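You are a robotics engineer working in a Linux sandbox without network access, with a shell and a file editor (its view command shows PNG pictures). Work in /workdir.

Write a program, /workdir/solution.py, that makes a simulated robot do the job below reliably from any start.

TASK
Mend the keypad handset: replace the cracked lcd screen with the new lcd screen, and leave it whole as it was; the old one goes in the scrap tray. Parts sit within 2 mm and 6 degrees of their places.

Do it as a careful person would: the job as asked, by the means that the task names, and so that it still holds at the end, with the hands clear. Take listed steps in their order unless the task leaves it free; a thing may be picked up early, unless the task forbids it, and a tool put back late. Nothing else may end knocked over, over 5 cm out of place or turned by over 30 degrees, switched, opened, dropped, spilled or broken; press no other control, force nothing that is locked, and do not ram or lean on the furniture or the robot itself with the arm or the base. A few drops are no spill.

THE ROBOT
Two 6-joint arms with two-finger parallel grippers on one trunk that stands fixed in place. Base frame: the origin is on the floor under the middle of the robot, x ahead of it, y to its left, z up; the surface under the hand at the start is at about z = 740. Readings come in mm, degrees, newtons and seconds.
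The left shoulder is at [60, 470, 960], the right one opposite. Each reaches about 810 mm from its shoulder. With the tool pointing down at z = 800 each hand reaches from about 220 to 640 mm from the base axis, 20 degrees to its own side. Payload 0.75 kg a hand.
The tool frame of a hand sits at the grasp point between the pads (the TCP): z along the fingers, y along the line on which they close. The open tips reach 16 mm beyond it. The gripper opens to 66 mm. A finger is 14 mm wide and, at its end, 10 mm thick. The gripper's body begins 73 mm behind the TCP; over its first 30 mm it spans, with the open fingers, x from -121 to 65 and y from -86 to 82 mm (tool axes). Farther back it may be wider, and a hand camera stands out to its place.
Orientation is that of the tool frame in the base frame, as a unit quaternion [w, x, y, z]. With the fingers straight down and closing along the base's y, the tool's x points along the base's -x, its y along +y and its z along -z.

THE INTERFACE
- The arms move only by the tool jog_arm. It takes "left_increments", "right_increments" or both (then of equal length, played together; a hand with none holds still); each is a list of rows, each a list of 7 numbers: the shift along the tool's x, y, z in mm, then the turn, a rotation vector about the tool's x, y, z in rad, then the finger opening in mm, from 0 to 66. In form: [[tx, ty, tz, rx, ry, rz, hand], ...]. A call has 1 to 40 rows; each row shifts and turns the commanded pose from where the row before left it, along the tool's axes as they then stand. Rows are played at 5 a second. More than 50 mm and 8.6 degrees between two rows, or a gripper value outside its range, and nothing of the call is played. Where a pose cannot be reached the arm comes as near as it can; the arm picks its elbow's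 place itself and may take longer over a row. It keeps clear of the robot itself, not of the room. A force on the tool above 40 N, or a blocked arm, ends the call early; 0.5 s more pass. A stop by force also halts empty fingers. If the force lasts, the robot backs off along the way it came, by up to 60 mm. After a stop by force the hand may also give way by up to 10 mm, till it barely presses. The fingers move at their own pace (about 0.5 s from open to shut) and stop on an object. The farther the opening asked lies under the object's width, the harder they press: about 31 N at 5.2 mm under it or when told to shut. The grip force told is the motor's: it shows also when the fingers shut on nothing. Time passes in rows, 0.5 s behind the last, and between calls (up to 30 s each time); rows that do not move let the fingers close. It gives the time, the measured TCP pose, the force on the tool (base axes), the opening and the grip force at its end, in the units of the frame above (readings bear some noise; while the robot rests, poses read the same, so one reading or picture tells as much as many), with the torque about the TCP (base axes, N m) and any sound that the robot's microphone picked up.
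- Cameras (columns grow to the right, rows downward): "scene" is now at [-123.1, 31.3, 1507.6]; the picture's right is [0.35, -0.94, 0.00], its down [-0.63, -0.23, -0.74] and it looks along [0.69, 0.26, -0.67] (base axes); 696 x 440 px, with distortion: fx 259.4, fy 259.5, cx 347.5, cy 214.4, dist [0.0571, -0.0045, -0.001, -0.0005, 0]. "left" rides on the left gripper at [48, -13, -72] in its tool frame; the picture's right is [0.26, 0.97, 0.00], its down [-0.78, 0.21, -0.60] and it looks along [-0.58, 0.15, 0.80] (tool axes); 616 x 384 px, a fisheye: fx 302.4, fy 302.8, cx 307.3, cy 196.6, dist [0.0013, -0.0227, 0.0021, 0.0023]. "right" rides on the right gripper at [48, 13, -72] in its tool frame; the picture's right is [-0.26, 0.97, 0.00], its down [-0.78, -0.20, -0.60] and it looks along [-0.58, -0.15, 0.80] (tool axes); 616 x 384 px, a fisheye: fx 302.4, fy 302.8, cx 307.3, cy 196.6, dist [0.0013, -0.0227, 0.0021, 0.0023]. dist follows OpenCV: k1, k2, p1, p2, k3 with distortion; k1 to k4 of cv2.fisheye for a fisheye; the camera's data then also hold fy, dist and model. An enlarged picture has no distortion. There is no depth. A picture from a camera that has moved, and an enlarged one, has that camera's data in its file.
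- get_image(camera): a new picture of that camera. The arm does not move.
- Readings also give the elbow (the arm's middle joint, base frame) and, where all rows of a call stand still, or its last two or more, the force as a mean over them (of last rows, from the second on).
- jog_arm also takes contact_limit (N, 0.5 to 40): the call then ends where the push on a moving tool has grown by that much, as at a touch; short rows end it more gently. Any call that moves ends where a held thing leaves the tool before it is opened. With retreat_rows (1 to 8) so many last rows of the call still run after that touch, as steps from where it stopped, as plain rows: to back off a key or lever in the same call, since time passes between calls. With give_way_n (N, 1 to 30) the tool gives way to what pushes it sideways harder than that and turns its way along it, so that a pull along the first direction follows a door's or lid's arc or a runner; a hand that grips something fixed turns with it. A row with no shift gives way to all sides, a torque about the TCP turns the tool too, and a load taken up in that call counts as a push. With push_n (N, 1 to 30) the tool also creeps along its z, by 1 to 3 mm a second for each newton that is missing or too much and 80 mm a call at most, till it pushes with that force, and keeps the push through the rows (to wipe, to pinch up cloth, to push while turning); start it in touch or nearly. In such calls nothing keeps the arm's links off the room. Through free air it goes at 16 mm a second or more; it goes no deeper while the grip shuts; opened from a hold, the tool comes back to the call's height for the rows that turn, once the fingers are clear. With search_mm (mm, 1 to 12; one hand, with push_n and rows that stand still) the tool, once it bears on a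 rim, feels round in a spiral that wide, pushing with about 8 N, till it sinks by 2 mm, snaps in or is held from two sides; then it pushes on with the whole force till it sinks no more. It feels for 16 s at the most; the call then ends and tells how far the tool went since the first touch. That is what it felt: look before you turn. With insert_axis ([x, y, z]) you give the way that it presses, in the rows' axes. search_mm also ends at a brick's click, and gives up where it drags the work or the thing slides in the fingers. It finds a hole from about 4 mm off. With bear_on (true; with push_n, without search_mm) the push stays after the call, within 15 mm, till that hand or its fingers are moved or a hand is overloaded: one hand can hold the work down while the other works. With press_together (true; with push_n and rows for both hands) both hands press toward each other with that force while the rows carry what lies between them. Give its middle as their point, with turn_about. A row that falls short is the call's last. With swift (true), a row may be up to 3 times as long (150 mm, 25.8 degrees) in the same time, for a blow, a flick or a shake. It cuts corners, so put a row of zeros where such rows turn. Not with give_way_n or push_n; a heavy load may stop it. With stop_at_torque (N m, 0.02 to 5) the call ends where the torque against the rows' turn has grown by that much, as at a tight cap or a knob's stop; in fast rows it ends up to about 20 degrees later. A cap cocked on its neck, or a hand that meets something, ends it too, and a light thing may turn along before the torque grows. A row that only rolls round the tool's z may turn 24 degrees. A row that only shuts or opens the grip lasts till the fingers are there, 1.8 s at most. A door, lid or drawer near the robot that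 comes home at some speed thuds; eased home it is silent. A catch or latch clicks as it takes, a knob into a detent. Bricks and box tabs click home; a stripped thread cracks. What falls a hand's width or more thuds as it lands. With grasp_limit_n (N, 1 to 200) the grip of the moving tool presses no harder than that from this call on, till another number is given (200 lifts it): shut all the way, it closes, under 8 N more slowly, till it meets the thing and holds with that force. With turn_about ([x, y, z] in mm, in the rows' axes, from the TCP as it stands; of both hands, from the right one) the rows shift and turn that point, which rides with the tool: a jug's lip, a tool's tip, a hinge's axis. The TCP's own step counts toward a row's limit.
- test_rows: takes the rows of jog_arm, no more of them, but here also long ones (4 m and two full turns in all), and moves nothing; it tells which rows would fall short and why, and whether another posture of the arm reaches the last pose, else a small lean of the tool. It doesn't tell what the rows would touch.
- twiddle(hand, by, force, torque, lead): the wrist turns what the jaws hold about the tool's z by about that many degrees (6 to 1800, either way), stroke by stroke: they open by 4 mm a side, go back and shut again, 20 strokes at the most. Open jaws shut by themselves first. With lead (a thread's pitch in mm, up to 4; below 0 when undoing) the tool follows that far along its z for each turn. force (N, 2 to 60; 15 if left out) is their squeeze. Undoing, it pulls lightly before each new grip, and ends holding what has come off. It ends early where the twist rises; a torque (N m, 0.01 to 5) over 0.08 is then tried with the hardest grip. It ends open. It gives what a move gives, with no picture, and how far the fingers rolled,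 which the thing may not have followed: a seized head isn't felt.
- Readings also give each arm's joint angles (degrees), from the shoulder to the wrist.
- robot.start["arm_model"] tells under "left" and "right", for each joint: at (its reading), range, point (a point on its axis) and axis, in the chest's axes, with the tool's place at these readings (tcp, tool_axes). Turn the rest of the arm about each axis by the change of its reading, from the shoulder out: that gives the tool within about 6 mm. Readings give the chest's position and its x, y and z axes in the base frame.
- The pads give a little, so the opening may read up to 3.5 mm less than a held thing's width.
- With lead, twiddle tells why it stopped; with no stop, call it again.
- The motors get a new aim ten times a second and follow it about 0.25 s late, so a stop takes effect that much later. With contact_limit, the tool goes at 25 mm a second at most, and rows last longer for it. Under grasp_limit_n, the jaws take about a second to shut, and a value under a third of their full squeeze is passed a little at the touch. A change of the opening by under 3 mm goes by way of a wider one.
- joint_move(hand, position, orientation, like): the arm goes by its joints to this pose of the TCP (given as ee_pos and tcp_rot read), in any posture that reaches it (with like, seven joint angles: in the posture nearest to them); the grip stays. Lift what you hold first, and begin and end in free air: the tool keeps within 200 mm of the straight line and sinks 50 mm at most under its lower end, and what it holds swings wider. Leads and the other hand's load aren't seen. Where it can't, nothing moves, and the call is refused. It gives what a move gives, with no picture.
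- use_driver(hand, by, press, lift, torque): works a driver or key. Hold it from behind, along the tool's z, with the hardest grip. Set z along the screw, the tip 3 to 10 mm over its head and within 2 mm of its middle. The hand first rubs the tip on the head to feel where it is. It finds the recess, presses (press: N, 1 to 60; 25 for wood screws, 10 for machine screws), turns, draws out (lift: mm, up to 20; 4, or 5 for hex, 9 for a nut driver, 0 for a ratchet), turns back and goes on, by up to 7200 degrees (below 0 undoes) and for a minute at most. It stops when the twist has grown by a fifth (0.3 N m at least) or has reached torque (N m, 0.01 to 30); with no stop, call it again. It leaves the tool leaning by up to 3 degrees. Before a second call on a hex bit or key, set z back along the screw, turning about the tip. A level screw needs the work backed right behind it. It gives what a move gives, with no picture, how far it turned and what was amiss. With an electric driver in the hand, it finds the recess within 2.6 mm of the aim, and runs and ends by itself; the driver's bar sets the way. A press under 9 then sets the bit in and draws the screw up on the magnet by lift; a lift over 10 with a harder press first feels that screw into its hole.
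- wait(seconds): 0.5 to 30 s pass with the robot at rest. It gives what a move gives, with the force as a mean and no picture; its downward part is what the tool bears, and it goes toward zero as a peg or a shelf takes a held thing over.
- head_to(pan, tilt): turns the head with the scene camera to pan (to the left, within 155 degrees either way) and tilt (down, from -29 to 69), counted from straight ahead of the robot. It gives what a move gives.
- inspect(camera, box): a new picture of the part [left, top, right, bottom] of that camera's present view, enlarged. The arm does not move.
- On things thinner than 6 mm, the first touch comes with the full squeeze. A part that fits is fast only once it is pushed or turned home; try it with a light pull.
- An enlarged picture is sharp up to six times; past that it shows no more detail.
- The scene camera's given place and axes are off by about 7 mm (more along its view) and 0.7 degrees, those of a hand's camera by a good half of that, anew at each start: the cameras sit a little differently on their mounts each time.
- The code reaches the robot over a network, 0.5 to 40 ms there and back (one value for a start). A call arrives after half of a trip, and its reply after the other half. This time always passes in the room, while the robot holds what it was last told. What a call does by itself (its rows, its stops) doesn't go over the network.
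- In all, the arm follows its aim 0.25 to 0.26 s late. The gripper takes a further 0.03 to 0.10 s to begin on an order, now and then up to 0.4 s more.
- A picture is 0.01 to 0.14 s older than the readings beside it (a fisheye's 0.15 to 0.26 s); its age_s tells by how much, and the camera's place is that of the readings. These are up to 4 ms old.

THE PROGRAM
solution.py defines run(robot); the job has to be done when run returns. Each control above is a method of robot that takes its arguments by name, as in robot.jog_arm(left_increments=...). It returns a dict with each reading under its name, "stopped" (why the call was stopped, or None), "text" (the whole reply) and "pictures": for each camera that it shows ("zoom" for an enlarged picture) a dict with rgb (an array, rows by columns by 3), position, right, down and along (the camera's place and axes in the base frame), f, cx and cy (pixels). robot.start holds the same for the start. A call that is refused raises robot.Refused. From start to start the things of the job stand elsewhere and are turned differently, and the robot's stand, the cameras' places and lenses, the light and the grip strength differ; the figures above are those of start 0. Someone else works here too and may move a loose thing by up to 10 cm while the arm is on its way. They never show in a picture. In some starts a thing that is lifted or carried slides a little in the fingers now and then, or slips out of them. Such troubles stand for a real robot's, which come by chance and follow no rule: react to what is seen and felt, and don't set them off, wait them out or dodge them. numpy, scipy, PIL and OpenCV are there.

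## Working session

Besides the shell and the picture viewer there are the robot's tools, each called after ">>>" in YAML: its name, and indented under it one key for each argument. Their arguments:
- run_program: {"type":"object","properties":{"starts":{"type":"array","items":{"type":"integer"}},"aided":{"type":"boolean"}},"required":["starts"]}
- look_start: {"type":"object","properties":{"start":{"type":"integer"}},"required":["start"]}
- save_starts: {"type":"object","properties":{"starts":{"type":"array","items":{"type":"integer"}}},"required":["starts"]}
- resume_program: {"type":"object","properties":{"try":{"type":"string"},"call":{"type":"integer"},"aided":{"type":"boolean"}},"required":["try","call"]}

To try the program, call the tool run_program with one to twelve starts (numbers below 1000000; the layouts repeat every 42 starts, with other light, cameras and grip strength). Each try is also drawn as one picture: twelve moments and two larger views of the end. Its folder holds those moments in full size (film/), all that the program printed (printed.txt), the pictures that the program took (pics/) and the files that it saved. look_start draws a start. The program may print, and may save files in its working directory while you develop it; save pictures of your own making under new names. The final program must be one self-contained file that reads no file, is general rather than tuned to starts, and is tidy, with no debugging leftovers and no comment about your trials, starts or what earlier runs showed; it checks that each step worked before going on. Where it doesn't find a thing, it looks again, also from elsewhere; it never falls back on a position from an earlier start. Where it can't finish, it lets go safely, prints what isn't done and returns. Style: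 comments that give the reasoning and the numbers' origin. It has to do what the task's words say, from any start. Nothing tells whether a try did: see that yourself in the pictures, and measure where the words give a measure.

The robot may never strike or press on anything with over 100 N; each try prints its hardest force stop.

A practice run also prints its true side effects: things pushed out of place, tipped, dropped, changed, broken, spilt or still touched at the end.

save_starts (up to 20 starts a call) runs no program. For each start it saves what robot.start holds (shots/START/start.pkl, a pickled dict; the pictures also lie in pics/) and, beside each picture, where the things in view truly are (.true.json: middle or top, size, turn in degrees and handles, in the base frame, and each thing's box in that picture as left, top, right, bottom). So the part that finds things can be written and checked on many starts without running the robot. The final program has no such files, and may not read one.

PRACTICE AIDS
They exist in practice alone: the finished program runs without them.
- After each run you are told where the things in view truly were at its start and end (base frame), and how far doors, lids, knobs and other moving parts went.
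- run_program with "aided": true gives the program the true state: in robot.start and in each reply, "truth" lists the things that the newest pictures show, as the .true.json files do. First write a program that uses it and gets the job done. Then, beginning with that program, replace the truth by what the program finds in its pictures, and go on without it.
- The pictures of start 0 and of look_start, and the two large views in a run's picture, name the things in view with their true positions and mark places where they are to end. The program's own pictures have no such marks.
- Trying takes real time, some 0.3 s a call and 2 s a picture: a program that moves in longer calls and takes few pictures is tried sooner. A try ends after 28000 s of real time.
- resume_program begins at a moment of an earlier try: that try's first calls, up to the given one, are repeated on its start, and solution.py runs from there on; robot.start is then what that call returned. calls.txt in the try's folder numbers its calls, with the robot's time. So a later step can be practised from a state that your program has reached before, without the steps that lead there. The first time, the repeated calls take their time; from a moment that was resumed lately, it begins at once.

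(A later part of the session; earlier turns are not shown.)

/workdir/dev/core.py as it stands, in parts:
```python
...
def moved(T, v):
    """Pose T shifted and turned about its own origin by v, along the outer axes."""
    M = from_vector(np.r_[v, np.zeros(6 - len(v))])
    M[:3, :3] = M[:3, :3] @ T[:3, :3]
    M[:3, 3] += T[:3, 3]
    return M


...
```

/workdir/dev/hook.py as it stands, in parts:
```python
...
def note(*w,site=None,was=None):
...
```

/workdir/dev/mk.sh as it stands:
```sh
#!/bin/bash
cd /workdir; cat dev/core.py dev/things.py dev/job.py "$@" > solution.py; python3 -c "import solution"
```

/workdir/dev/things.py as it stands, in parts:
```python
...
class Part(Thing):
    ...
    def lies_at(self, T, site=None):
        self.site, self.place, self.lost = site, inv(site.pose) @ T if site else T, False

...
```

```bash
cd /workdir; sed -n 1,420p dev/job.py
```

```text
# ---------------------------------------------------------------- the job

class Job:
    def __init__(self, robot):
        self.robot = robot
        self.sounds = []
        self.left, self.right = Arm(robot, "left", self.sounds), Arm(robot, "right", self.sounds)
        self.arm = self.right
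        self.scene = camera_pose(robot.start["pictures"]["scene"])
        self.scene_error = np.zeros(3)
        self.phone = Phone()
        self.board = Site("spare screen board", board_edges, (85, 65), 10,
                          [(0, 0, 85, 65, -5), (-45, 27, 16, 11, 3), (41, 27, 16, 11, 3), (2, -35, 44, 12, 3)])
        self.tray = Site("scrap tray", tray_edges, (40, 55), 4,
                         [(0, 0, 40, 55, 0), (38, 0, 2, 55, 18), (-38, 0, 2, 55, 18), (0, 53, 40, 2, 18),
                          (0, -53, 40, 2, 18)])
        self.front = Part("front", front_edges, (57.9, 25.2), (-2, 5.8),
                          FRONT_WINDOWS, pose(), pose(2, -37, 4.9), -3.5, 3.5, front_signs, (-1, 1))
        self.bezel = Part("bezel", bezel_edges, (25.3, 20.3), (0, 5.1),
                          [(-21.5, 21.5, 16.5, 1)], pose(23.75), pose(40, 28, -5), 1.6, 3.8, bezel_signs, (-3.8, 3.8), 0.7)
        self.old = Part("cracked screen", lcd_edges, (23, 18), (0, 4), [], pose(23.75), None, 0.6, 1.6)
        self.new = Part("new screen", lcd_edges, (23, 18), (0, 4), [], pose(23.75), pose(-44, 28, 3), 0.6, 1.6, ride=0.3)
        self.sites = (self.phone, self.board, self.tray)
        self.parts = (self.front, self.bezel, self.old, self.new)
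        self.stack = [self.new, self.bezel, self.front]
        self.plan = [(self.park, self.front), (self.park, self.bezel), (self.scrap, self.old),
                     (self.seat, self.new), (self.seat, self.bezel), (self.seat, self.front)]

    # ---- what lies where

    @property
    def table(self):
        return self.phone.pose[2, 3] - self.phone.level

    def others(self, part):
        return [other for other in self.parts if other is not part and other is not self.arm.load]

    def ground(self, points, part, margin=0.0):
        """How high things reach under each point, or within margin mm of it, leaving that part out."""
        heights = np.full(len(points), self.table)
        for thing in (*self.sites, *self.others(part)):
            local = apply(inv(thing.pose), points)
            for x, y, half_x, half_y, top in thing.blocks:
                over = np.all(np.abs(local[:, :2] - [x, y]) < np.add([half_x, half_y], margin), axis=1)
                heights[over] = np.maximum(heights, points[:, 2] - local[:, 2] + top)[over]
        return heights

    def sunk(self, part, T):
        """How far the part at T would be sunk into what is under it; below zero, it would hover."""
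        points = part.underside(T, 3.0)
        return (self.ground(points, part) - points[:, 2]).max()

    def latches(self):
        """How many parts are latched, by the snaps and pops heard since the phone lay open."""
        count = 0
        for sound in self.sounds:
            count = count + 1 if sound == "snap" else max(count - 1, 0)
        return count

    def fast(self, part):
        """The screen has no latch, the bezel has the first and the front the second."""
        return self.latches() >= self.stack.index(part)

    # ---- getting about

    def stand_aside(self, arm):
        if arm.tips[2, 3] < TABLE + 150:
            arm.move(raised(arm.tips, 60), step=15)
        aside = hand_pose(FINGER_SKEW, 300, 330 if arm is self.left else -330, TABLE + 240)
        arm.move(aside, step=40, free=False)
        arm.place(arm.joints_for(aside))

    def travel(self, target, grip=None):
        arm = self.arm
        way = gap(arm.tips, target)
        if norm(way[:2]) > 20 or norm(way[3:]) > 20:
            lowest = 0.0
            if arm.load:
                lowest = min(0, *(arm.load.underside(T @ arm.load.held)[:, 2].min() - T[2, 3]
                                  for T in (arm.tips, target)))
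            height = max(target[2, 3], self.phone.pose[2, 3] + 22 - lowest)
            if arm.tips[2, 3] < height - 4:
                arm.move(raised(arm.tips, height - arm.tips[2, 3]), step=12)
            if height > target[2, 3] + 4:
                arm.move(raised(target, height - target[2, 3]), grip=grip)
        arm.move(target, grip=grip)

    def use(self, arm):
        """Hands the work over to that arm; the other one makes room."""
        if arm is not self.arm:
            self.stand_aside(self.arm)
            self.arm = arm
        if not arm.calibrated:
            self.meet(self.phone if arm is self.right or arm.least_lean(self.phone.pose) < 30 else self.tray)

    # ---- looking with the scene camera

    def scene_view(self, spot, half_width):
        way = spot - self.scene[:3, 3]
        self.robot.head_to(pan=float(np.degrees(np.arctan2(way[1], way[0]))),
                           tilt=float(min(np.degrees(np.arctan2(-way[2], norm(way[:2]))), 68)))
        lens = self.robot.start["pictures"]["scene"]
        half = np.array([1, 0.72]) * lens["f"] * half_width / norm(way)
        middle = np.array([lens["cx"], lens["cy"]])
        picture = self.robot.inspect(camera="scene", box=[int(v) for v in (*(middle - half), *(middle + half))])
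        picture = picture["pictures"]["zoom"]
        self.scene = moved(camera_pose(picture), self.scene_error)
        return prepare(picture)

    def spot(self, site, picture, x, y, radius):
        height = TABLE + site.level if site.pose is None else site.pose[2, 3]
        fit = site.find(picture, inv(self.scene) @ pose(x, y, height), radius, 90, 0.5, 0.3)
        note("spot", site, fit, picture, self.scene)
        if fit.share < 0.45 or fit.hits < 16:
            return False
        site.pose = levelled(self.scene @ fit.T)
        return True

    def survey(self, *sites):
        self.stand_aside(self.arm)
        for y, half_width in [(-50, 560), (-250, 400), (150, 400), (-50, 700)]:
            picture = self.scene_view(np.array([450, y, TABLE]), half_width)
            sites = [site for site in sites if not self.spot(site, picture, 450, y, 380)]
            if not sites:
                return
        raise Trouble(f"the {sites[0].name} was not found")

    def look_again(self, site):
        other = self.board if site is self.phone else self.phone
        if self.arm is self.right:
            over = pose(*other.pose[:2, 3], self.phone.pose[2, 3] + 35)
            self.travel(over @ hand_pose(self.arm.least_lean(over)))
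            if self.spot(site, self.scene_view(site.pose[:3, 3], 300), *site.pose[:2, 3], 150):
                return
        self.survey(site)

    # ---- looking with a hand's camera

    def view(self, points, solids=()):
        """A picture of the points, masked where the fingers or parts hide them."""
        arm, part = self.arm, self.arm.load
        if part:
            points = np.vstack([points, part.corners(arm.tips @ part.held, 4)])
        picture = arm.photo(points)
        hidden = finger_solids(arm.opening, inv(arm.camera))
        if part:
            self.see_held(prepare(picture))
            hidden.append(part.solid(inv(arm.camera) @ part.held, 1.2))
        return prepare(picture, hidden + [other.solid(inv(arm.eye) @ other.pose, 3) for other in solids])

    def view_from_above(self, spot, radius, solids=()):
        """A picture from where the fingers hide little of what lies round the spot."""
        above = spot @ pose(-25, 0, 90)
        self.travel(above @ hand_pose(self.arm.least_lean(above)), 66)
        return self.view(apply(spot, list(product((-radius, radius), (-radius, radius), [0]))), solids)

    def see_held(self, picture):
        arm, part = self.arm, self.arm.load
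        guess = inv(arm.camera) @ part.held
        fit = part.fit(picture, guess, [1.5, 0.5, 1.5, 3, 3, 2], 0.7)
        if fit.share < 0.88:
            fits = [part.fit(picture, guess @ pose(z=z, roll=roll), [1.5, 0.5, 1.5, 3, 3, 2], 1.5)
                    for z, roll in product((0, -2, -4), (0, 4, -4))]
            if max(other.share for other in [fit] + fits) < 0.75:
                fits += [part.find(picture, guess @ pose(z=-1.5, roll=roll, pitch=pitch), 12, 8, 3, 4, 2)
                         for roll, pitch in [(0, 0), (5, 0), (-5, 0), (0, 8), (0, -8), (0, 16), (0, -16)]]
            fit = max([fit] + fits, key=lambda f: f.merit() - 2 * min(norm((inv(guess) @ f.T)[:2, 3]), 3))
        note("held", part, fit, picture, arm.camera, was=part.held)
        if fit.share < 0.45:
            raise Trouble(f"the {part.name} does not show between the fingers")
        part.held = arm.camera @ fit.T

    def see_site(self, site, picture, radius, height, tilt):
        """The site's pose in the camera's axes, or None."""
        best = Fit(None, 0, 0, None)
        for z in (0, -2 * height, 2 * height):
            fit = site.find(picture, inv(self.arm.eye) @ raised(levelled(site.pose), z), radius, 15, height, tilt)
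            best = max(fit, best, key=Fit.merit)
            if best.signs or best.share > 0.8:
                break
        note("site", site, best, picture, self.arm.eye)
        if best.signs or best.hits >= 12 and best.share > 0.55 and best.spread[:2].max() < 3.0:
            return best.T
        return None

    def accept(self, site, T):
        if site is self.phone:
            self.arm.level_by(T)
        site.pose = self.arm.eye @ T

    def meet(self, site):
        """A hand's first look, from high above, which shows how the hand is tilted and shifted."""
        arm = self.arm
        for attempt in range(3):
            if not arm.calibrated:
                arm.calibrate()
            picture = self.view_from_above(levelled(site.pose) @ pose(-15 * attempt, 0, 20 * attempt), 110)
            T = self.see_site(site, picture, 80, 6, 3)
            if arm.calibrated and T is not None:
                arm.level_by(T)
                if arm is self.left:
                    arm.shift = arm.shift + gap(arm.eye @ T, site.pose)[:3].clip(-20, 20)
                site.pose = arm.eye @ T
                note("met", arm.side, to_vector(arm.twist)[3:], arm.shift)
                return
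            self.survey(site)
        arm.calibrated = False
        raise Trouble(f"the {arm.side} hand's camera does not find its fingers and the {site.name}")

    def visit(self, site, hand, grip=None, height=3.0, tilt=0.6):
        """Brings the tips to hand, a pose in the site's frame, and sees the site from there."""
        arm = self.arm
        for _ in range(6):
            self.travel(levelled(site.pose) @ hand, grip)
            in_front = [self.front] if site is self.board and self.front.site is site else []
            picture = self.view(site.corners(site.pose, 15), in_front)
            T = self.see_site(site, picture, 35, height, tilt)
            if T is None:
                self.look_again(site)
                continue
            self.accept(site, T)
            if arm.off(site.pose @ hand) < 15:
                return picture
        raise Trouble(f"the hand's camera does not find the {site.name}")

    def glance(self):
        """A new picture of the phone after a short move, and its pose from that."""
        phone, arm = self.phone, self.arm
        picture = self.view(phone.corners(phone.pose))
        fit = phone.fit(picture, inv(arm.eye) @ phone.pose, [1, 1, 1, 0.3, 0.3, 0.3])
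        note("glance", phone, fit, picture, arm.eye)
        T = fit.T if fit.signs else self.see_site(phone, picture, 20, 3.0, 0.6)
        if T is None:
            raise Trouble("the phone is no longer where it was")
        self.accept(phone, T)
        return picture

    def see_lying(self, part, radius, picture=None):
        """Looks for the part within radius mm of where it should lie; tells whether it is there."""
        eye = self.arm.eye
        picture = picture or self.view(part.corners(part.pose, radius))
        best = Fit(None, 0, 0, None)
        trials = [(z, 0, 0) for z in (0, -5, 5, -10, 10)] + [(0, 0, 12), (0, 0, -12), (0, 12, 0), (0, -12, 0)]
        for z, roll, pitch in trials:
            guess = inv(eye) @ raised(part.pose, z) @ pose(roll=roll, pitch=pitch)
            best = max(part.find(picture, guess, radius, radius, 3, 4, 3), best, key=Fit.merit)
            if best.share > 0.75 and best.hits > 40:
                break
        note("lying", part, best, picture, eye, site=self.phone)
        if best.share < 0.6 or best.hits < 30:
            part.site, part.place, part.lost = None, part.pose, True
        else:
            part.lies_at(eye @ best.T, part.site if norm(gap(part.pose, eye @ best.T)[:3]) < 20 else None)
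        return not part.lost

    def seek(self, part, picture, eye, spot, radius, height):
        """Looks for a lost part within radius mm of the spot, at any turn, on the table or on a thing."""
        fits = []
        for level in (2, 16, 32):
            guess = inv(eye) @ pose(*spot[:2, 3], self.table + level - part.heights[0])
            for T in search(picture, guess, part.model(guess), radius, 180, 1.5, 3):
                for roll, pitch in [(0, 0), (14, 0), (-14, 0), (0, 14), (0, -14)]:
                    fit = part.find(picture, T @ pose(roll=roll, pitch=pitch), 4, 8, height, 6, 1)
                    if fit.share > 0.6 and fit.hits > 30 and abs(self.sunk(part, eye @ fit.T)) < 9:
                        fits.append(fit)
        if not fits:
            note("seek", part, fit, picture, eye, site=self.phone)
            return False
        best = max(fits, key=lambda f: f.merit() * f.share)
        note("found", part, best, picture, eye, site=self.phone)
        T = eye @ best.T
        if part is self.bezel and T[:3, 0] @ part.pose[:3, 0] < 0:
            T = T @ pose(yaw=180)
        part.lies_at(T)
        return True

    def hunt(self, part):
        """Looks for a lost part with the hand's camera, and then farther afield with the scene camera."""
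        others = [other for other in self.others(part) if other.site is not self.phone]
        spot = pose(*part.pose[:2, 3], self.table + 20)
        if self.arm.least_lean(raised(spot, 90)) < 35:
            picture = self.view_from_above(spot, 90, others)
            if self.seek(part, picture, self.arm.eye, spot, 80, 5):
                return
        self.stand_aside(self.arm)
        for centre in (spot, self.phone.pose, self.board.pose, self.tray.pose):
            picture = self.scene_view(centre[:3, 3], 220)
            picture = prepare(picture, [other.solid(inv(self.scene) @ other.pose, 5) for other in others])
            if self.seek(part, picture, self.scene, centre, 150, 1):
                return
        raise Trouble(f"the {part.name} was not found")

    # ---- choosing a grasp

    def crowding(self, part, grasp):
        """A cost for the things that the open hand would meet or come near."""
        T = raised(part.pose, np.clip(self.sunk(part, part.pose), -4, 4))
        points = apply(T @ grasp.hand, hand_points(grasp.width + 7))
        return sum(cost for margin, cost in [(0, 90), (2.5, 20), (5, 8)]
                   if (self.ground(points, part, margin) - points[:, 2]).max() > 2.0)

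    def choose(self, part, goal):
        """The handiest grasp of the part as it lies; goal tells whether a grasp serves to put it down."""
        favourite = self.left if part is self.old else self.right
        turns, offsets = [0], [0]
        if not part.site:
            turns, offsets = [0, 180] + [90, -90] * (part is not self.front), [0, 10, -10]
        options = []
        for arm, turn, offset, lean in product((self.left, self.right), turns, offsets, range(-24, 47, 2)):
            grasp = Grasp(arm, part, lean, turn, offset)
            cost = abs(lean - FINGER_SKEW) + abs(offset) + 17 * (arm is not favourite)
            cost += 40 * part.misses.count(grasp.kind) - 8 * bool(part.grasp and part.grasp.kind == grasp.kind)
            options.append((cost, grasp))
        least, best = np.inf, None
        for cost, grasp in sorted(options, key=lambda option: option[0]):
            if cost < least and grasp.arm.reaches(part.pose @ grasp.hand):
                cost += 0 if part.site else self.crowding(part, grasp)
                grasp.direct = cost < least and goal(part, grasp)
                if cost + 60 * (not grasp.direct) < least:
                    least, best = cost + 60 * (not grasp.direct), grasp
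        if best is None:
            raise Trouble(f"the {part.name} lies out of reach")
        note("chose", best.arm.side, best.kind[1:], to_vector(best.hand @ hand_pose(0))[4].round(), best.direct, round(least))
        part.grasp = best

    def reaches_rest(self, part, grasp):
        return grasp.straight and grasp.arm.reaches(self.board.pose @ part.rest @ grasp.hand)

    def reaches_seat(self, part, grasp):
        return grasp.straight and grasp.arm.reaches(self.phone.pose @ part.seat @ grasp.hand)

    def reaches_tray(self, part, grasp):
        return self.over_tray(part, grasp.arm, inv(grasp.hand)) is not None

    # ---- taking and letting go

    def over(self, part):
        """The tips' pose above their place at the part, clear of all things."""
        hand = part.pose @ part.grasp.hand
        return raised(hand, max(30, self.phone.pose[2, 3] + 22 - hand[2, 3]))

    def locate(self, part, goal):
        """Chooses a grasp, brings the open hand over the part and sees it from there."""
        seen = False
        for _ in range(8):
            if part.lost:
                self.hunt(part)
            self.choose(part, goal)
            if part.grasp.arm is not self.arm or not self.arm.calibrated:
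                self.use(part.grasp.arm)
                self.choose(part, lambda part, grasp: grasp.arm is self.arm and goal(part, grasp))
                seen = False
                if part.grasp.arm is not self.arm:
                    continue
            way = gap(self.arm.tips, self.over(part))
            if seen and norm(way[:3]) < 15 and norm(way[3:]) < 12:
                return
            if part.site is self.phone:
                self.visit(self.phone, inv(self.phone.pose) @ self.over(part), part.grasp.width + 7)
                seen = True
            else:
                self.travel(self.over(part), part.grasp.width + 7)
                seen = self.see_lying(part, 30)
        raise Trouble(f"the hand's camera does not find the {part.name}")

    def sight(self, part):
        """Sees the part anew from close by; returns how far the tips are from their place at it."""
        if part.site is self.phone:
            self.glance()
        elif not self.see_lying(part, 6):
            raise Trouble(f"the {part.name} is no longer where it was")
        turn = part.grasp.hand[:3, 1]
        off = (inv(part.pose) @ self.arm.tips - part.grasp.hand)[:3, 3]
        return np.array([off @ np.cross(turn, [0, 0, 1]), off @ turn, off[2]])

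    def come_down(self, part):
        """Brings the open fingers down on both sides of the part."""
        arm, hand = self.arm, part.grasp.hand
        clear = part.heights[1] - part.depth + 2.5
        arm.move(raised(part.pose @ hand, clear + 15), step=8, rest=False)
        arm.land(raised(part.pose @ hand, clear + 2))
        self.sight(part)
        arm.land_within(raised(part.pose @ hand, clear), 1.2, 1.0, 4)
        sag, blocked = arm.sag.copy(), 0
        for attempt in range(12):
            arm.land(part.pose @ hand)
            off = self.sight(part)
            note("beside", off)
            if np.all(np.abs(off) < np.array([1.2, 0.35, 0.5]) * (1 + attempt / 8)):
                return
            if off[2] > 2.5:
                arm.sag, blocked = sag.copy(), blocked + 1
            if blocked == 2:
                break
        raise Trouble(f"the fingers do not get down beside the {part.name}")

    def learn_seat(self):
        """The bezel, before it first comes off, shows best where the parts belong."""
        picture, eye = self.glance(), self.arm.eye
        fit = self.bezel.find(picture, inv(eye) @ self.bezel.pose, 2, 2, 0.3, 0.3)
        off = to_vector(inv(self.bezel.pose) @ eye @ fit.T)
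        note("lying", self.bezel, fit, picture, eye, site=self.phone)
        if fit.share > 0.7 and norm(off[:2]) < 1.8:
            for part in self.parts:
                part.seat = part.seat @ pose(*off[:2])
            self.bezel.place, self.old.place = self.bezel.seat, self.old.seat

    def grip(self, part):
        arm = self.arm
        part.misses.append(part.grasp.kind)
        self.come_down(part)
        if part is self.bezel and self.old.site is self.phone:
            self.learn_seat()
        before = arm.tips
        arm.close()
        note("gripped", gap(before, arm.tips), arm.opening)
        play = to_vector(inv(part.pose @ part.grasp.hand) @ arm.tips) * [1, 0, 1, 0, 1, 0]
        part.held = inv(part.grasp.hand @ from_vector(play))
```

```bash
cd /workdir; sed -n '421,$p' dev/job.py; cat dev/hook.py
```

```text
        part.lies_at(part.pose)
        if not arm.holds(part.grasp.width):
            raise Trouble(f"the fingers did not get hold of the {part.name}")
        arm.load, part.misses = part, []
        self.phone.closed = False

    def lift(self):
        arm, target = self.arm, self.arm.tips
        arm.move(raised(target, 10), step=1.5, free=False, rest=False)
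        arm.move(raised(target, 22), step=6)

    def fetch(self, part, goal, there):
        """Takes the part so that it can be brought to its goal, unless it turns out to be there."""
        for _ in range(4):
            if not self.arm.load:
                self.locate(part, goal)
                if there(part):
                    return False
                self.grip(part)
                self.lift()
            if part.grasp.direct:
                return True
            self.set_aside(part)
        raise Trouble(f"no grasp was found that gets the {part.name} to its place")

    def let_go(self):
        arm, part = self.arm, self.arm.load
        part.lies_at(arm.tips @ part.held)
        arm.load = None
        arm.set_grip(part.grasp.width + 6)
        arm.move(raised(arm.tips, 10), step=2.5)
        arm.move(raised(arm.tips, 20), step=8)

    def hanging(self, part, hand, held, spot):
        """The hand shifted so that the held part hangs over the spot, its lowest corner at the spot's height."""
        points = part.underside(hand @ held)
        return moved(hand, spot - [*points[:, :2].mean(axis=0), points[:, 2].min()])

    def hand_for(self, part, T):
        """The tips' pose that has the held part at T, or, if it has tipped in the fingers, hanging just over T."""
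        if part.tipped() < 10:
            return T @ part.cant() @ inv(part.held)
        return self.hanging(part, T @ part.grasp.hand, part.held, apply(T, [0, 0, part.heights[0]]))

    def set_down(self, target):
        arm = self.arm
        arm.move(raised(target, 26), step=8, rest=False)
        arm.land_within(raised(target, 14), 1.5, 1.0, 3)
        arm.land(target, free=False)
        note("set down", gap(target, arm.tips))
        self.let_go()

    def set_aside(self, part):
        """Lays the held part on a free spot of the table, as near its goal and as straight as the arm can."""
        phone = levelled(self.phone.pose)
        spots = apply(phone, list(product(range(-80, 121, 20), range(-340, 341, 20), [0])))
        spots = spots[self.ground(spots, part, norm(part.half) + 14) < self.table + 1]
        goal = (self.tray if part is self.old else self.phone).pose[:3, 3]
        spots = sorted(spots, key=lambda spot: norm(spot - goal) + 0.5 * spot[0])
        for yaw, spot in product(sorted(range(-165, 181, 15), key=abs), spots):
            T = pose(*spot[:2], self.table + 1 - part.heights[0], yaw=yaw_of(phone) + yaw)
            if self.arm.reaches(self.hand_for(part, T)):
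                note("set aside", to_vector(inv(phone) @ T))
                self.travel(raised(self.hand_for(part, T), 30))
                self.view(part.corners(T))
                self.set_down(self.hand_for(part, T))
                return
        raise Trouble(f"there is no room to lay the {part.name} down")

    # ---- the steps

    def out_of_the_way(self, part):
        points = part.underside(part.pose)
        apart = norm(points - self.new.pose[:3, 3], axis=1).min() > 50
        return apart and points[:, 2].max() < self.phone.pose[2, 3] - 12

    def park(self, part):
        if not self.fetch(part, self.reaches_rest, self.out_of_the_way):
            return
        self.visit(self.board, pose(*part.rest[:2, 3], 42) @ inv(part.held), height=0.5)
        self.set_down(self.hand_for(part, levelled(self.board.pose) @ raised(part.rest, 0.5)))
        if not self.see_lying(part, 12):
            raise Trouble(f"the {part.name} does not show where it was put down")
        off = to_vector(inv(self.board.pose @ part.rest) @ part.pose)
        note("parked", off)
        if norm(off[:2]) < 7 and norm(off[3:]) < 7:
            part.lies_at(part.pose, self.board)

    def in_tray(self, part):
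        corners = part.corners(inv(self.tray.pose) @ part.pose)
        note("in tray", to_vector(inv(self.tray.pose) @ part.pose))
        return np.all(np.abs(corners[:, :2]) < np.add(self.tray.half, 3)) and corners[:, 2].min() < 10

    def over_tray(self, part, arm, held):
        """The hand's pose, in the tray's frame, from which the held part has least far to fall."""
        tray = levelled(self.tray.pose)
        outward = arm.outward(tray)
        nearer = -12 * np.sign(tray[:3, 1] @ outward[:3, 0])
        for (y, drop), lean in product([(0, 3)] + [(nearer, drop) for drop in (3, 10, 17, 25)], range(10, 50, 2)):
            hand = self.hanging(part, outward @ hand_pose(lean), held, apply(tray, [0, y, drop]))
            if apply(hand, [61, 0, -88])[2] > self.phone.pose[2, 3] + 18 and arm.reaches(hand):
                return inv(tray) @ hand
        return None

    def scrap(self, part):
        tray = self.tray
        self.sounds.clear()
        if not self.fetch(part, self.reaches_tray, self.in_tray):
            return
        for look in (True, False):
            hand = self.over_tray(part, self.arm, part.held)
            if hand is None:
                part.grasp.direct = False
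                raise Trouble("the scrap tray is out of reach")
            if look:
                self.visit(tray, raised(hand, 58 - hand[2, 3]), height=4, tilt=1.5)
        self.set_down(levelled(tray.pose) @ hand)
        part.lies_at(pose(*part.pose[:2, 3], tray.pose[2, 3], yaw=yaw_of(part.pose)))
        picture = self.visit(tray, raised(hand, 58 - hand[2, 3]), height=4, tilt=1.5)
        if not self.see_lying(part, 30, picture) or not self.in_tray(part):
            raise Trouble(f"the {part.name} does not show in the tray")

    def seat_pose(self, part):
        return self.hand_for(part, self.phone.pose @ part.seat)

    def lower(self, part):
        """Brings the held part down till it has just entered its seat, or bears lightly on the seat's rim."""
        arm = self.arm
        arm.land_within(raised(self.seat_pose(part), part.rim + 2.5), 0.9, 1.0, 3)
        self.glance()
        if part.well_held():
            error = arm.land(raised(self.seat_pose(part), part.rim - 1.2), free=False)
            note("down", error, arm.force)

    def press_home(self, part):
        """Works the held part into its seat; tells whether it has got as far as this grasp can take it."""
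        arm = self.arm
        for pushes in range(6):
            self.glance()
            if part is self.front and not self.fast(self.bezel):
                self.undo(part, "the bezel has come loose under the front")
            at = to_vector(inv(self.seat_pose(part) @ part.held) @ arm.tips @ part.held)
            note("at", at, part.tip_height().round(1), "r%.1f" % to_vector(part.grasp.hand @ part.held)[3])
            off = norm(at[:2])
            if at[2] < 1.0 and off < 1.3 and self.fast(part):
                return True
            tips_bear = part.depth > 0 and at[2] + part.cant()[2, 3] + part.tip_height() < 1.4
            if tips_bear and off < 0.7 and (self.fast(part) or pushes > 2):
                return True
            if off > 2.5 or norm(at[3:5]) > 1.8 or pushes == 5 or not part.well_held():
                return False
            shift = gap(arm.tips, self.seat_pose(part))[:2]
            if at[2] > 1.3 and off < 0.8:
                arm.stir(shift, 1.5)
                note("stirred", arm.force)
            else:
                arm.nudge(shift, 1.0 + 0.6 * pushes)
                note("nudged", arm.force)
            arm.ease()

    def in_seat(self, part):
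        """Whether the part shows in its seat, which it counts as lying in from then on."""
        if norm(gap(part.pose, self.phone.pose @ part.seat)[:3]) > 8 or not self.see_lying(part, 6, self.glance()):
            return False
        off = to_vector(inv(self.phone.pose @ part.seat) @ part.pose)
        seated = norm(off[:2]) < 1.5 and off[2] < 0.9 and norm(off[3:5]) < 1.5 and abs(off[5]) < 3
        part.lies_at(*((self.phone.pose @ part.seat, self.phone) if seated else (part.pose, None)))
        return seated

    def undo(self, part, why):
        """Plans to lay the part down again and to see to the one under it first."""
        under = self.stack[:self.stack.index(part)][-1:]
        self.plan[:0] = [(self.park, part)] + [(self.seat, other) for other in under]
        raise Trouble(why)

    def seat(self, part):
        phone = self.phone
        carried = self.fetch(part, self.reaches_seat, self.in_seat)
        if carried:
            self.visit(phone, raised(part.seat, 24) @ inv(part.held))
            if part.well_held():
                self.arm.land(raised(self.seat_pose(part), part.rim + 6))
        elif self.fast(part):
            return
        else:
            self.grip(part)
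        for attempt in range(8):
            if not part.well_held():
                self.set_down(self.hand_for(part, raised(phone.pose @ part.seat, part.rim)))
                raise Trouble(f"the {part.name} has slid in the fingers")
            if carried or attempt:
                self.lower(part)
            if self.press_home(part):
                break
        else:
            self.undo(part, f"the {part.name} does not go into its seat")
        self.let_go()
        phone.closed = part is self.front
        if not self.in_seat(part) or not self.fast(part):
            raise Trouble(f"the {part.name} is not fast in its seat")

    def begin(self):
        right, phone, board = self.right, self.phone, self.board
        self.stand_aside(self.left)
        self.survey(*self.sites)
        for part in (self.front, self.bezel, self.old):
            part.lies_at(phone.pose @ part.seat, phone)
        self.new.lies_at(board.pose @ self.new.rest, board)
        spotted = phone.pose
        self.use(right)
        lean = right.least_lean(phone.pose @ self.new.seat)
        picture = self.visit(phone, hand_pose(lean, 0, 0, 32), 60)
        phone.learn_signs(picture, inv(right.eye) @ phone.pose)
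        self.scene_error = (phone.pose[:3, 3] - spotted[:3, 3]).clip(-20, 20)
        for site in (board, self.tray):
            site.pose = moved(site.pose, self.scene_error)
        note("lean", lean, to_vector(right.twist), self.scene_error)
        self.locate(self.new, self.reaches_seat)
        if self.new.site:
            board.pose, self.new.place = levelled(self.new.pose) @ inv(self.new.rest), self.new.rest

    def recover(self):
        arm, part = self.arm, self.arm.load
        if part and not arm.holds(part.grasp.width):
            part.lies_at(arm.tips @ part.held)
            part.lost, arm.load = True, None
        if not arm.load:
            arm.send([raised(arm.command, 3)] * 2, min(arm.opening + 8, 66))
        arm.send([raised(arm.command, height) for height in (8, 20, 30, 30)])
        arm.place(arm.q)

    def mend(self):
        self.begin()
        troubles, shaken = 0, False
        while self.plan:
            step, part = self.plan[0]
            note("=====", step.__name__, part.name)
            try:
                if shaken:
                    self.recover()
                step(part)
                self.plan.pop(0)
                shaken = False
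            except Trouble as trouble:
                note("TROUBLE", trouble)
                troubles, shaken = troubles + 1, True
                if troubles > 15:
                    raise

    def withdraw(self):
        """Lays down what is still held and takes the hand away."""
        if self.arm.load:
            self.recover()
        if self.arm.load:
            self.set_aside(self.arm.load)
        self.stand_aside(self.arm)


def run(robot):
    job = Job(robot)
    for stage in (job.mend, job.withdraw):
        try:
            stage()
        except (Trouble, robot.Refused) as trouble:
            print(f"Stopped, because {trouble}.")
    for step, part in job.plan:
        print(f"Not done: {step.__name__} the {part.name}.")


# ---------------- dev only
import pickle, traceback
from PIL import Image
np.set_printoptions(linewidth=200,formatter={'float':lambda x:'%.2f'%x})
class Log:
    def __init__(s,robot):
        s.robot=robot; s.start=robot.start; s.Refused=robot.Refused; s.log=[]
    def __getattr__(s,n):
        f=getattr(s.robot,n)
        def g(**kw):
            r=f(**kw)
            d={k:v for k,v in r.items() if k not in('pictures',)}
            s.log.append((n,kw,d))
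            for l in r['text'].split('\n'):
                if l.startswith('heard') or 'stopped' in l or 'out of reach' in l: note('   >>',l)
            return r
        return g
_N={'n':0,'pic':None,'lines':[],'robot':None}
def note(*w,site=None,was=None):
    c=len(_N['robot'].log)
    if len(w)==5 and isinstance(w[2],Fit):
        what,th,fit,pic,eye=w
        if pic['rgb'] is not _N['pic']:
            _N['pic']=pic['rgb']; _N['n']+=1; _N['fits']=[]
            Image.fromarray(pic['rgb']).save('k%03d.jpg'%_N['n'],quality=97)
        _N['fits'].append((what,th.name,fit.T,th.model(fit.T)))
        pickle.dump(dict(pic={**{k:v for k,v in pic.items() if k not in('rgb','colours')},'clear':cv2.imencode('.png',np.uint8(pic['clear']))[1]},fits=_N['fits'],eye=eye,call=c),open('k%03d.pkl'%_N['n'],'wb'))
        T=eye@fit.T if site is None else inv(site.pose)@eye@fit.T
        if was is not None: T=inv(was)@eye@fit.T
        line='%d k%d %s %s %d/%d+%d %s'%(c,_N['n'],what,th.name,fit.hits,fit.shown,getattr(fit,'signs',0),to_vector(T))
    else: line='%d   '%c+' '.join(str(x) for x in w)
    _N['lines'].append(line)
_rd=Arm.read; _N['st']=[]
def _read(s,r):
    _rd(s,r)
    if hasattr(s,'command'): _N['st'].append((len(_N['robot'].log),s.side,s.q.copy(),s.chain.inverse(s.command,s.q),s.chain.forward(s.q),np.r_[r[s.side+'_force'],r[s.side+'_moment']],s.sag.copy()))
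Arm.read=_read
_run=run
def run(robot):
    robot=Log(robot); _N['robot']=robot
    try: _run(robot)
    except Exception:
        _N['lines'].append(traceback.format_exc()); print(traceback.format_exc()[-150:])
    finally:
        L=_N['lines']; print('calls',len(robot.log),'downs',sum(' down [' in l and 'set' not in l for l in L),'stirs',sum('stirred' in l for l in L),'lands',sum(' land ' in l for l in L),[l[:90] for l in L if 'TROUBLE' in l])
        pickle.dump(_N['st'],open('st.pkl','wb'))
        open('notes.txt','w').write('\n'.join(_N['lines'])+'\n')
        pickle.dump(({k:v for k,v in robot.start.items() if k!='pictures'},robot.log),open('log.pkl','wb'))
```

```bash
cd /workdir; ls runs | tail -5; cat dev/s.sh dev/n.sh; for s in 47 49; do dev/n.sh 037_start$s | sed -n '/seat front/,$p' | grep -E "at \[|stir|nudg|>>|TROUBLE|down|=====" | cut -c1-150 | head -50; echo; done
```

```text
037_start51
037_start52
037_start55
037_start58
037_start60
#!/bin/bash
# s.sh run : short story of a run
/workdir/dev/n.sh $1 "spot|glance| land |held |site |chose|calibrated|lying|in tray|over tray|set down|parked|lean|meet" | sed -E 's/\[([^ ]+ [^ ]+ [^ ]+) [^]]*\]/[\1]/; s/\] \[.*/]/' | awk '/beside/{n++;last=$3" "$4" "$5;next} {if(n){printf " %dx%s",n,last;n=0} if($2=="=====") printf "\n%s %s %s:",$1,$3,$4; else {$1=""; sub(/>> heard: /,""); sub(/stirred.*/,"S"); sub(/nudged.*/,"N"); printf "%s",$0}} END{print ""}' | cut -c1-${2:-900}
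#!/bin/bash
# n.sh run [pattern to drop]
cat /workdir/runs/$1/notes.txt | grep -E "^[0-9]|Error|Trouble:" | grep -Ev "${2:-glance|held|visit|spot}" | cut -c1-120 | sed 's/  */ /g; s/\([[ -]\)0\./\1./g'
198 ===== seat front
222 down [-.27 -.14 -.30 -.03 .23 -.01] [-7.80 -15.40 1.70]
223 at [.03 -.14 1.93 -.02 .24 -.07] -4.6 r-.8
224 stirred [1.50 1.20 3.00]
226 at [.62 .75 2.45 .01 .05 .09] -4.6 r-.7
227 nudged [-7.30 -14.40 2.90]
229 at [.03 -.26 1.34 -.48 .34 .01] -4.6 r-.7
230 stirred [-3.60 -9.60 1.60]
232 at [.03 -.26 2.33 -.60 .35 -.02] -4.6 r-.7
233 stirred [5.90 10.60 4.10]
235 at [.16 .51 1.90 -.81 .25 .21] -4.6 r-.8
236 stirred [-2.50 -3.50 2.40]
238 at [-.02 .09 1.81 -1.05 .31 .37] -4.6 r-.7
241 down [-.64 1.06 2.48 -.06 -.12 .27] [-9.40 -15.70 3.70]
242 at [-.66 1.08 4.79 -.03 .07 .18] -4.5 r-.8
245 nudged [-5.80 -13.80 .80]
246 >> heard: pop
247 TROUBLE the bezel has come loose under the front
247 ===== park front
262 set down [.25 .19 -.17 .12 .02 .01]
266 ===== seat bezel
288 down [-.08 -.41 -.40 .02 -.04 .01] [-9.00 -17.40 1.50]
289 at [.39 -.13 2.18 .12 .02 .04] 3.1 r1.0
290 >> heard: snap
290 stirred [3.30 3.90 1.50]
291 >> heard: pop
292 at [.35 -.08 -.41 .25 -.20 .01] 3.1 r1.3
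296 nudged [-7.00 -16.00 5.30]
298 at [.56 -.03 -.87 .65 -.28 -.12] 3.5 r1.7
302 nudged [-.80 -1.90 5.90]
304 at [.70 -.04 -.60 .60 -.28 -.28] 3.2 r1.7
308 nudged [4.80 12.10 6.30]
310 at [.62 -.07 -.44 .61 -.33 -.42] 3.3 r1.8
314 nudged [-1.70 -3.50 7.40]
316 at [.03 .08 -.06 -.09 .01 -1.50] 2.8 r1.2
319 down [-.47 .26 1.01 -.04 -.00 -.01] [-9.20 -17.50 2.30]
320 at [.35 .24 4.06 -.19 .14 -.08] 2.9 r1.1
321 stirred [-4.10 -8.80 1.10]
323 at [-.41 -.26 1.37 -.33 .03 .01] 2.8 r1.2
324 >> heard: snap
324 stirred [2.90 7.30 2.80]
326 at [.12 .04 -.18 -.36 -.16 .25] 2.9 r1.3
330 ===== seat front
352 down [.51 1.37 2.80 .20 -.18 .16] [-8.60 -15.10 4.00]
353 at [.43 1.35 4.87 .16 -.35 .25] -4.0 r0.1
354 nudged [-6.10 -13.30 3.30]
356 at [.26 -.51 3.57 -1.04 -.10 -.11] -4.1 r-.2
357 stirred [1.60 3.90 1.70]
359 at [.14 .55 2.87 -.82 -.03 -.11] -4.0 r0.1
360 >> heard: pop

205 ===== seat front
225 down [-.04 -.01 .51 -.09 .12 -.05] [-9.00 -11.30 2.10]
226 at [.20 -.10 2.55 -.17 .08 -.00] -4.5 r-2.2
227 stirred [.80 2.30 3.00]
229 at [.35 -.17 2.02 -.20 .00 .13] -4.5 r-2.1
230 stirred [-5.40 -7.60 2.70]
232 at [.23 -.02 1.78 -.79 -.22 .45] -4.5 r-2.3
233 stirred [-3.60 -6.00 2.30]
235 at [.25 .08 1.62 -1.15 -.39 .57] -4.5 r-2.3
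236 >> heard: pop
236 stirred [-6.40 -9.20 2.30]
238 TROUBLE the bezel has come loose under the front
238 ===== park front
248 set down [.52 .50 .49 -.08 -.04 .04]
252 ===== seat bezel
273 down [-.28 -.46 .21 -.02 .10 -.02] [-8.70 -12.60 1.30]
274 at [-.07 -.66 2.80 .11 .01 -.00] 2.7 r0.3
275 stirred [2.60 4.50 2.60]
277 at [.75 1.06 1.48 .34 .02 .35] 2.6 r0.2
280 >> heard: snap
280 nudged [-3.70 -6.10 .40]
282 at [.26 -.13 -.26 .26 -.40 .59] 3.0 r0.4
286 ===== seat front
310 down [-.16 -.10 -.02 .12 -.08 -.08] [-7.70 -11.70 .70]
311 at [.32 -.17 1.95 -1.18 -.05 -.15] -4.1 r-2.0
312 >> heard: snap
312 stirred [-6.50 -9.60 .70]
314 at [.07 -.13 .17 .14 -.12 -.11] -4.4 r-.8
```

```bash
cd /workdir; cat dev/tr.py; python3 dev/tr.py 037:47 215 248 front bezel lcd phone body | cut -c1-220; python3 dev/tr.py 037:49 220 240 front bezel lcd phone body| cut -c1-220
```

```text
import pickle,glob,sys
run=sys.argv[1]; D=glob.glob('/workdir/runs/%s'%(run.replace(':','_start') if ':' in run else run+'_*'))[0]
s,log=pickle.load(open(D+'/log.pkl','rb'))
a,b=int(sys.argv[2]),int(sys.argv[3]); last={}
for i,(n,kw,d) in enumerate(log,1):
    if not a<=i<=b: continue
    out=[]
    for it in d.get('truth') or []:
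        if any(w in it['name'] for w in sys.argv[4:]):
            k='%s y%d t%d %s'%([int(v) for v in it['centre']],it['yaw'],it['tilt'],[int(v) for v in it['foot_top_z']])
            if last.get(it['name'])!=k: out.append(it['name'][:12]+' '+k)
            last[it['name']]=k
    if out or d.get('heard'): print(i,d.get('heard') or '',' | '.join(out))
215  new lcd scre [389, 50, 772] y-90 t0 [770, 774] | phone front [439, -175, 797] y-70 t1 [792, 801] | cracked lcd  [365, 202, 746] y-127 t0 [744, 748] | phone holder [365, 50, 753] y-90 t0 [740, 767] | phone board [385
216  phone front [365, 52, 792] y-90 t1 [788, 797]
217  keypad phone [365, 50, 767] y-90 t0 [762, 772] | screen bezel [389, 50, 773] y-90 t0 [770, 775]
218  phone front [365, 48, 780] y-90 t1 [775, 784]
219  phone front [363, 49, 779] y-90 t0 [774, 783]
220  phone front [364, 50, 778] y-90 t0 [774, 783]
222  phone front [365, 50, 774] y-90 t0 [770, 779]
224  phone front [365, 51, 774] y-90 t0 [770, 778]
225  phone front [366, 51, 775] y-90 t0 [770, 779]
227  phone front [365, 50, 773] y-90 t1 [769, 778]
228  phone front [365, 50, 774] y-90 t1 [769, 778]
230  phone front [365, 50, 773] y-90 t1 [769, 778]
231  phone front [365, 50, 775] y-90 t1 [770, 779]
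233  phone front [365, 51, 774] y-90 t1 [769, 778]
234  phone front [365, 50, 774] y-90 t1 [769, 779]
236  phone front [365, 51, 774] y-90 t1 [769, 779]
237  phone front [365, 50, 774] y-90 t1 [769, 779]
239  phone front [364, 49, 779] y-90 t0 [774, 783]
241  phone front [364, 51, 777] y-90 t0 [773, 781]
243  phone front [364, 50, 777] y-90 t1 [772, 781]
244  phone front [365, 50, 775] y-90 t1 [770, 780]
245  phone front [364, 49, 775] y-90 t1 [770, 780]
246 pop screen bezel [389, 50, 772] y-90 t0 [770, 775] | phone front [364, 50, 776] y-90 t1 [771, 780]
248  new lcd scre [388, 49, 772] y-90 t0 [770, 774] | keypad phone [365, 49, 767] y-90 t0 [762, 772] | screen bezel [389, 50, 774] y-89 t0 [771, 777] | phone front [361, 45, 788] y-89 t3 [782, 793] | phone holder [365, 4
220  new lcd scre [439, 0, 772] y-90 t0 [770, 774] | keypad phone [415, 0, 767] y-90 t0 [762, 772] | screen bezel [439, 0, 773] y-90 t0 [770, 775] | phone front [414, -2, 796] y-90 t3 [790, 801] | cracked lcd  [360, 178,
221  phone front [414, 0, 778] y-90 t1 [773, 783]
222  phone front [415, -1, 778] y-90 t1 [773, 783]
223  phone front [415, 1, 777] y-90 t1 [773, 782]
225  phone front [415, 0, 775] y-90 t0 [770, 779]
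227  phone front [416, 1, 774] y-90 t0 [770, 779]
228  phone front [415, 0, 774] y-90 t0 [770, 779]
230  phone front [415, 0, 774] y-90 t1 [769, 778]
231  phone front [415, 0, 774] y-90 t1 [769, 779]
233  phone front [415, 0, 774] y-89 t1 [769, 779]
236 pop screen bezel [439, 0, 772] y-90 t0 [770, 775] | phone front [415, 0, 774] y-89 t1 [768, 779]
237  screen bezel [439, 0, 772] y-89 t0 [770, 775] | phone front [415, 0, 774] y-89 t2 [768, 779]
239  screen bezel [439, 0, 774] y-91 t0 [771, 777] | phone front [411, -3, 789] y-90 t3 [783, 794]
240  phone front [411, -4, 789] y-90 t3 [783, 795]
```

```bash
cd /workdir; for d in runs/03[3-7]_start*; do r=$(basename $d); echo -n "$r "; dev/s.sh $r 3000 | grep "seat front" | head -1 | sed -E 's/.*down \[[^]]*\] at/at/' | cut -c1-260; done
```

```text
033_start0 at [-.33 -.08 2.12] S at [.00 .35 1.50] snap S at [-.02 -.02 -.15]
033_start16 at [-.63 -.03 2.85] snap S at [-.06 .02 .09]
033_start3 at [.40 .08 2.51] snap S at [.03 .00 .02]
033_start5 at [-.60 -.02 3.28] snap S at [-.80 .02 .26]
033_start7 at [-.02 1.64 4.90] S at [-.31 -.17 1.46] snap S at [-.00 .02 .26]
033_start9 at [.43 .08 2.10] S at [.65 .13 .65] N at [.45 .05 .64] snap N at [-.12 -.03 .23]
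034_start0 at [-.33 .44 2.22] -3.6 S at [-.42 .07 1.49] -3.8 S at [-.39 .18 1.32] -3.9 snap S at [.03 .24 .17] -3.4
034_start1 at [.07 1.25 4.93] -3.8 N at [-.78 -.87 2.62] -3.8 N at [.14 .43 2.14] -3.8 S at [-.08 .38 1.61] -3.9 pop S TROUBLE the bezel has come loose under the front
034_start13 at [.18 .07 2.36] 1.4 snap S at [.17 .12 .68] 1.3
034_start14 at [-.02 -.31 2.38] -3.5 S at [.98 .10 .57] -3.2 snap N at [.20 .01 -.01] -3.5
034_start15 at [.58 -.09 2.14] -3.9 snap S at [.22 .42 1.03] -4.1 N at [.04 .07 .05] -4.0
034_start2 at [.04 -.42 2.43] -4.4 S at [.06 -.25 1.23] -4.5 snap N at [.03 -.00 .05] -4.5
034_start6 at [-.04 .31 2.04] -3.3 snap S at [.00 -.00 .09] -3.3
034_start8 at [.98 1.75 4.61] -3.4 snap N at [-.14 -.05 .45] -3.4
035_start0 at [.44 .38 2.41] -4.2 snap S at [.82 -.07 -.08] -3.9
035_start1 at [-.33 -.22 2.57] -3.2 S at [.87 .54 2.03] -3.2 N at [-.15 -.06 1.81] -3.2 snap S at [.11 -.02 .02] -3.2
035_start15 at [-.84 1.30 4.80] -3.1 N at [.46 -.76 3.08] -3.0 N at [-.56 .26 2.05] -3.1 S at [-.16 .26 1.69] -3.1 pop S TROUBLE the bezel has come loose under the front
035_start17 at [.25 -.07 2.19] -4.5 S at [.82 -.13 1.53] -4.5 snap N at [.13 -.10 .11] -4.5
035_start18 at [.30 .32 2.90] -4.3 S at [.37 -.41 1.83] -4.1 S at [-.06 -.28 1.19] -4.3 snap N at [.15 -.10 -.12] -4.3
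035_start19 at [-.28 -.55 2.90] -4.6 S at [-.23 -.27 1.29] -4.6 snap N at [-.01 -.06 .13] -4.6
035_start4 at [.47 -.29 3.27] -4.3 snap S at [.11 -.10 .10] -4.4
036_start19 at [-.52 -.01 2.93] -4.0 r0.1 S at [.12 .02 1.25] -4.0 r0.1 N at [.08 -.07 1.08] -4.0 r0.1 snap N at [-.02 -.08 .12] -4.1 r0.2
036_start4 at [.05 -.17 1.28] -3.6 r0.1 snap N at [.17 -.11 .01] -3.6 r0.0
036_start42 at [-.07 -.05 2.52] 2.4 r0.4 S at [.25 .17 1.43] 2.3 r0.4 snap S at [.11 -.04 .11] 2.5 r0.1
036_start57 at [-.13 -.04 2.70] -3.8 r-.2 snap S at [.02 -.07 .08] -3.8 r-.1
037_start43 at [-.22 -.55 2.80] -4.1 r-1.3 S at [-.10 -.28 1.95] -4.1 r-1.3 S at [-.14 -.17 1.75] -4.1 r-1.4 S at [-.16 -.17 1.94] -4.1 r-1.3 S at [-.14 -.19 1.85] -4.1 r-1.3 S snap at [.15 .03 .15] -4.2 r-1.3
037_start45 at [-.09 -.49 2.40] -4.3 r-1.3 S at [.36 .12 .98] -4.3 r-1.3 snap N at [.12 -.06 -.01] -4.3 r-1.2
037_start47 at [-.66 1.08 4.79] -4.5 r-.8 N pop TROUBLE the bezel has come loose under the front
037_start48 at [-.35 -.21 2.37] -3.7 r-1.1 S at [-.09 -.12 1.61] -3.8 r-.8 snap S at [.06 -.02 .15] -3.8 r-.9
037_start49 at [.20 -.10 2.55] -4.5 r-2.2 S at [.35 -.17 2.02] -4.5 r-2.1 S at [.23 -.02 1.78] -4.5 r-2.3 S at [.25 .08 1.62] -4.5 r-2.3 pop S TROUBLE the bezel has come loose under the front
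037_start51 at [-.43 .09 2.07] -.0 r-.1 snap S at [-.09 -.03 .01] -.1 r-.0
037_start52 at [.52 .07 2.85] -4.2 r-.1 S at [.05 -.21 2.08] -4.3 r0.1 S at [-.18 -.13 1.07] -4.3 r0.1 snap N at [-.01 -.05 .04] -4.3 r0.1
037_start55 at [.44 1.61 5.62] -4.1 r-1.5 N at [-.48 -.68 3.11] -4.1 r-1.6 N at [.51 .13 1.42] -4.0 r-1.9 snap S at [.07 -.09 .02] -4.2 r-1.2
037_start58 at [.67 -.52 3.27] -4.5 r-1.7 N at [1.21 .57 2.52] -4.4 r-1.9 N at [1.20 -.03 2.02] -4.5 r-1.7 N at [.81 .08 1.22] -4.7 r-1.8 snap N at [.82 -.13 .22] -4.7 r-2.1
037_start60 at [-.10 .13 3.16] -4.0 r-1.3 S at [.16 -.31 1.95] -4.0 r-1.2 S at [.18 -.31 1.14] -4.0 r-1.3 snap N at [.19 -.08 -.09] -4.0 r-1.1
```

```bash
cd /workdir; cat > dev/inj.py <<'EOF'


# ---- dev: wrong beliefs stand in for things that were moved
_step = {n: getattr(Job, n) for n in ('park', 'scrap', 'seat')}
_inj = {}
def _shift(rng, T, far=(50, 100), turn=20):
    a, r = rng.uniform(0, 2*np.pi), rng.uniform(*far)
    return moved(T, [r*np.cos(a), r*np.sin(a), 0, 0, 0, rng.uniform(-turn, turn)])
def _wrap(n):
    def f(job, part):
        rng = _inj.setdefault('rng', np.random.default_rng(int(abs(job.robot.start['right_ee_pos'][0])*1000)))
        plan = _inj.setdefault('plan', {('park','front'): rng.choice(['phone','board','']), ('park','bezel'): rng.choice(['phone','board','','']),
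            ('scrap','cracked screen'): rng.choice(['tray','tray','phone']), ('seat','new screen'): rng.choice(['part','board','phone']),
            ('seat','bezel'): rng.choice(['part','board','','']), ('seat','front'): rng.choice(['part','phone','',''])})
        what = plan.pop((n, part.name), '')
        if what == 'part':
            part.lies_at(_shift(rng, part.pose), part.site)
        elif what:
            s = getattr(job, what); s.pose = _shift(rng, s.pose)
        if what: note('INJECT', what)
        return _step[n](job, part)
    f.__name__ = n
    return f
for _n in _step: setattr(Job, _n, _wrap(_n))
EOF
dev/mk.sh dev/hook.py dev/inj.py
```

```text
(no output)
```

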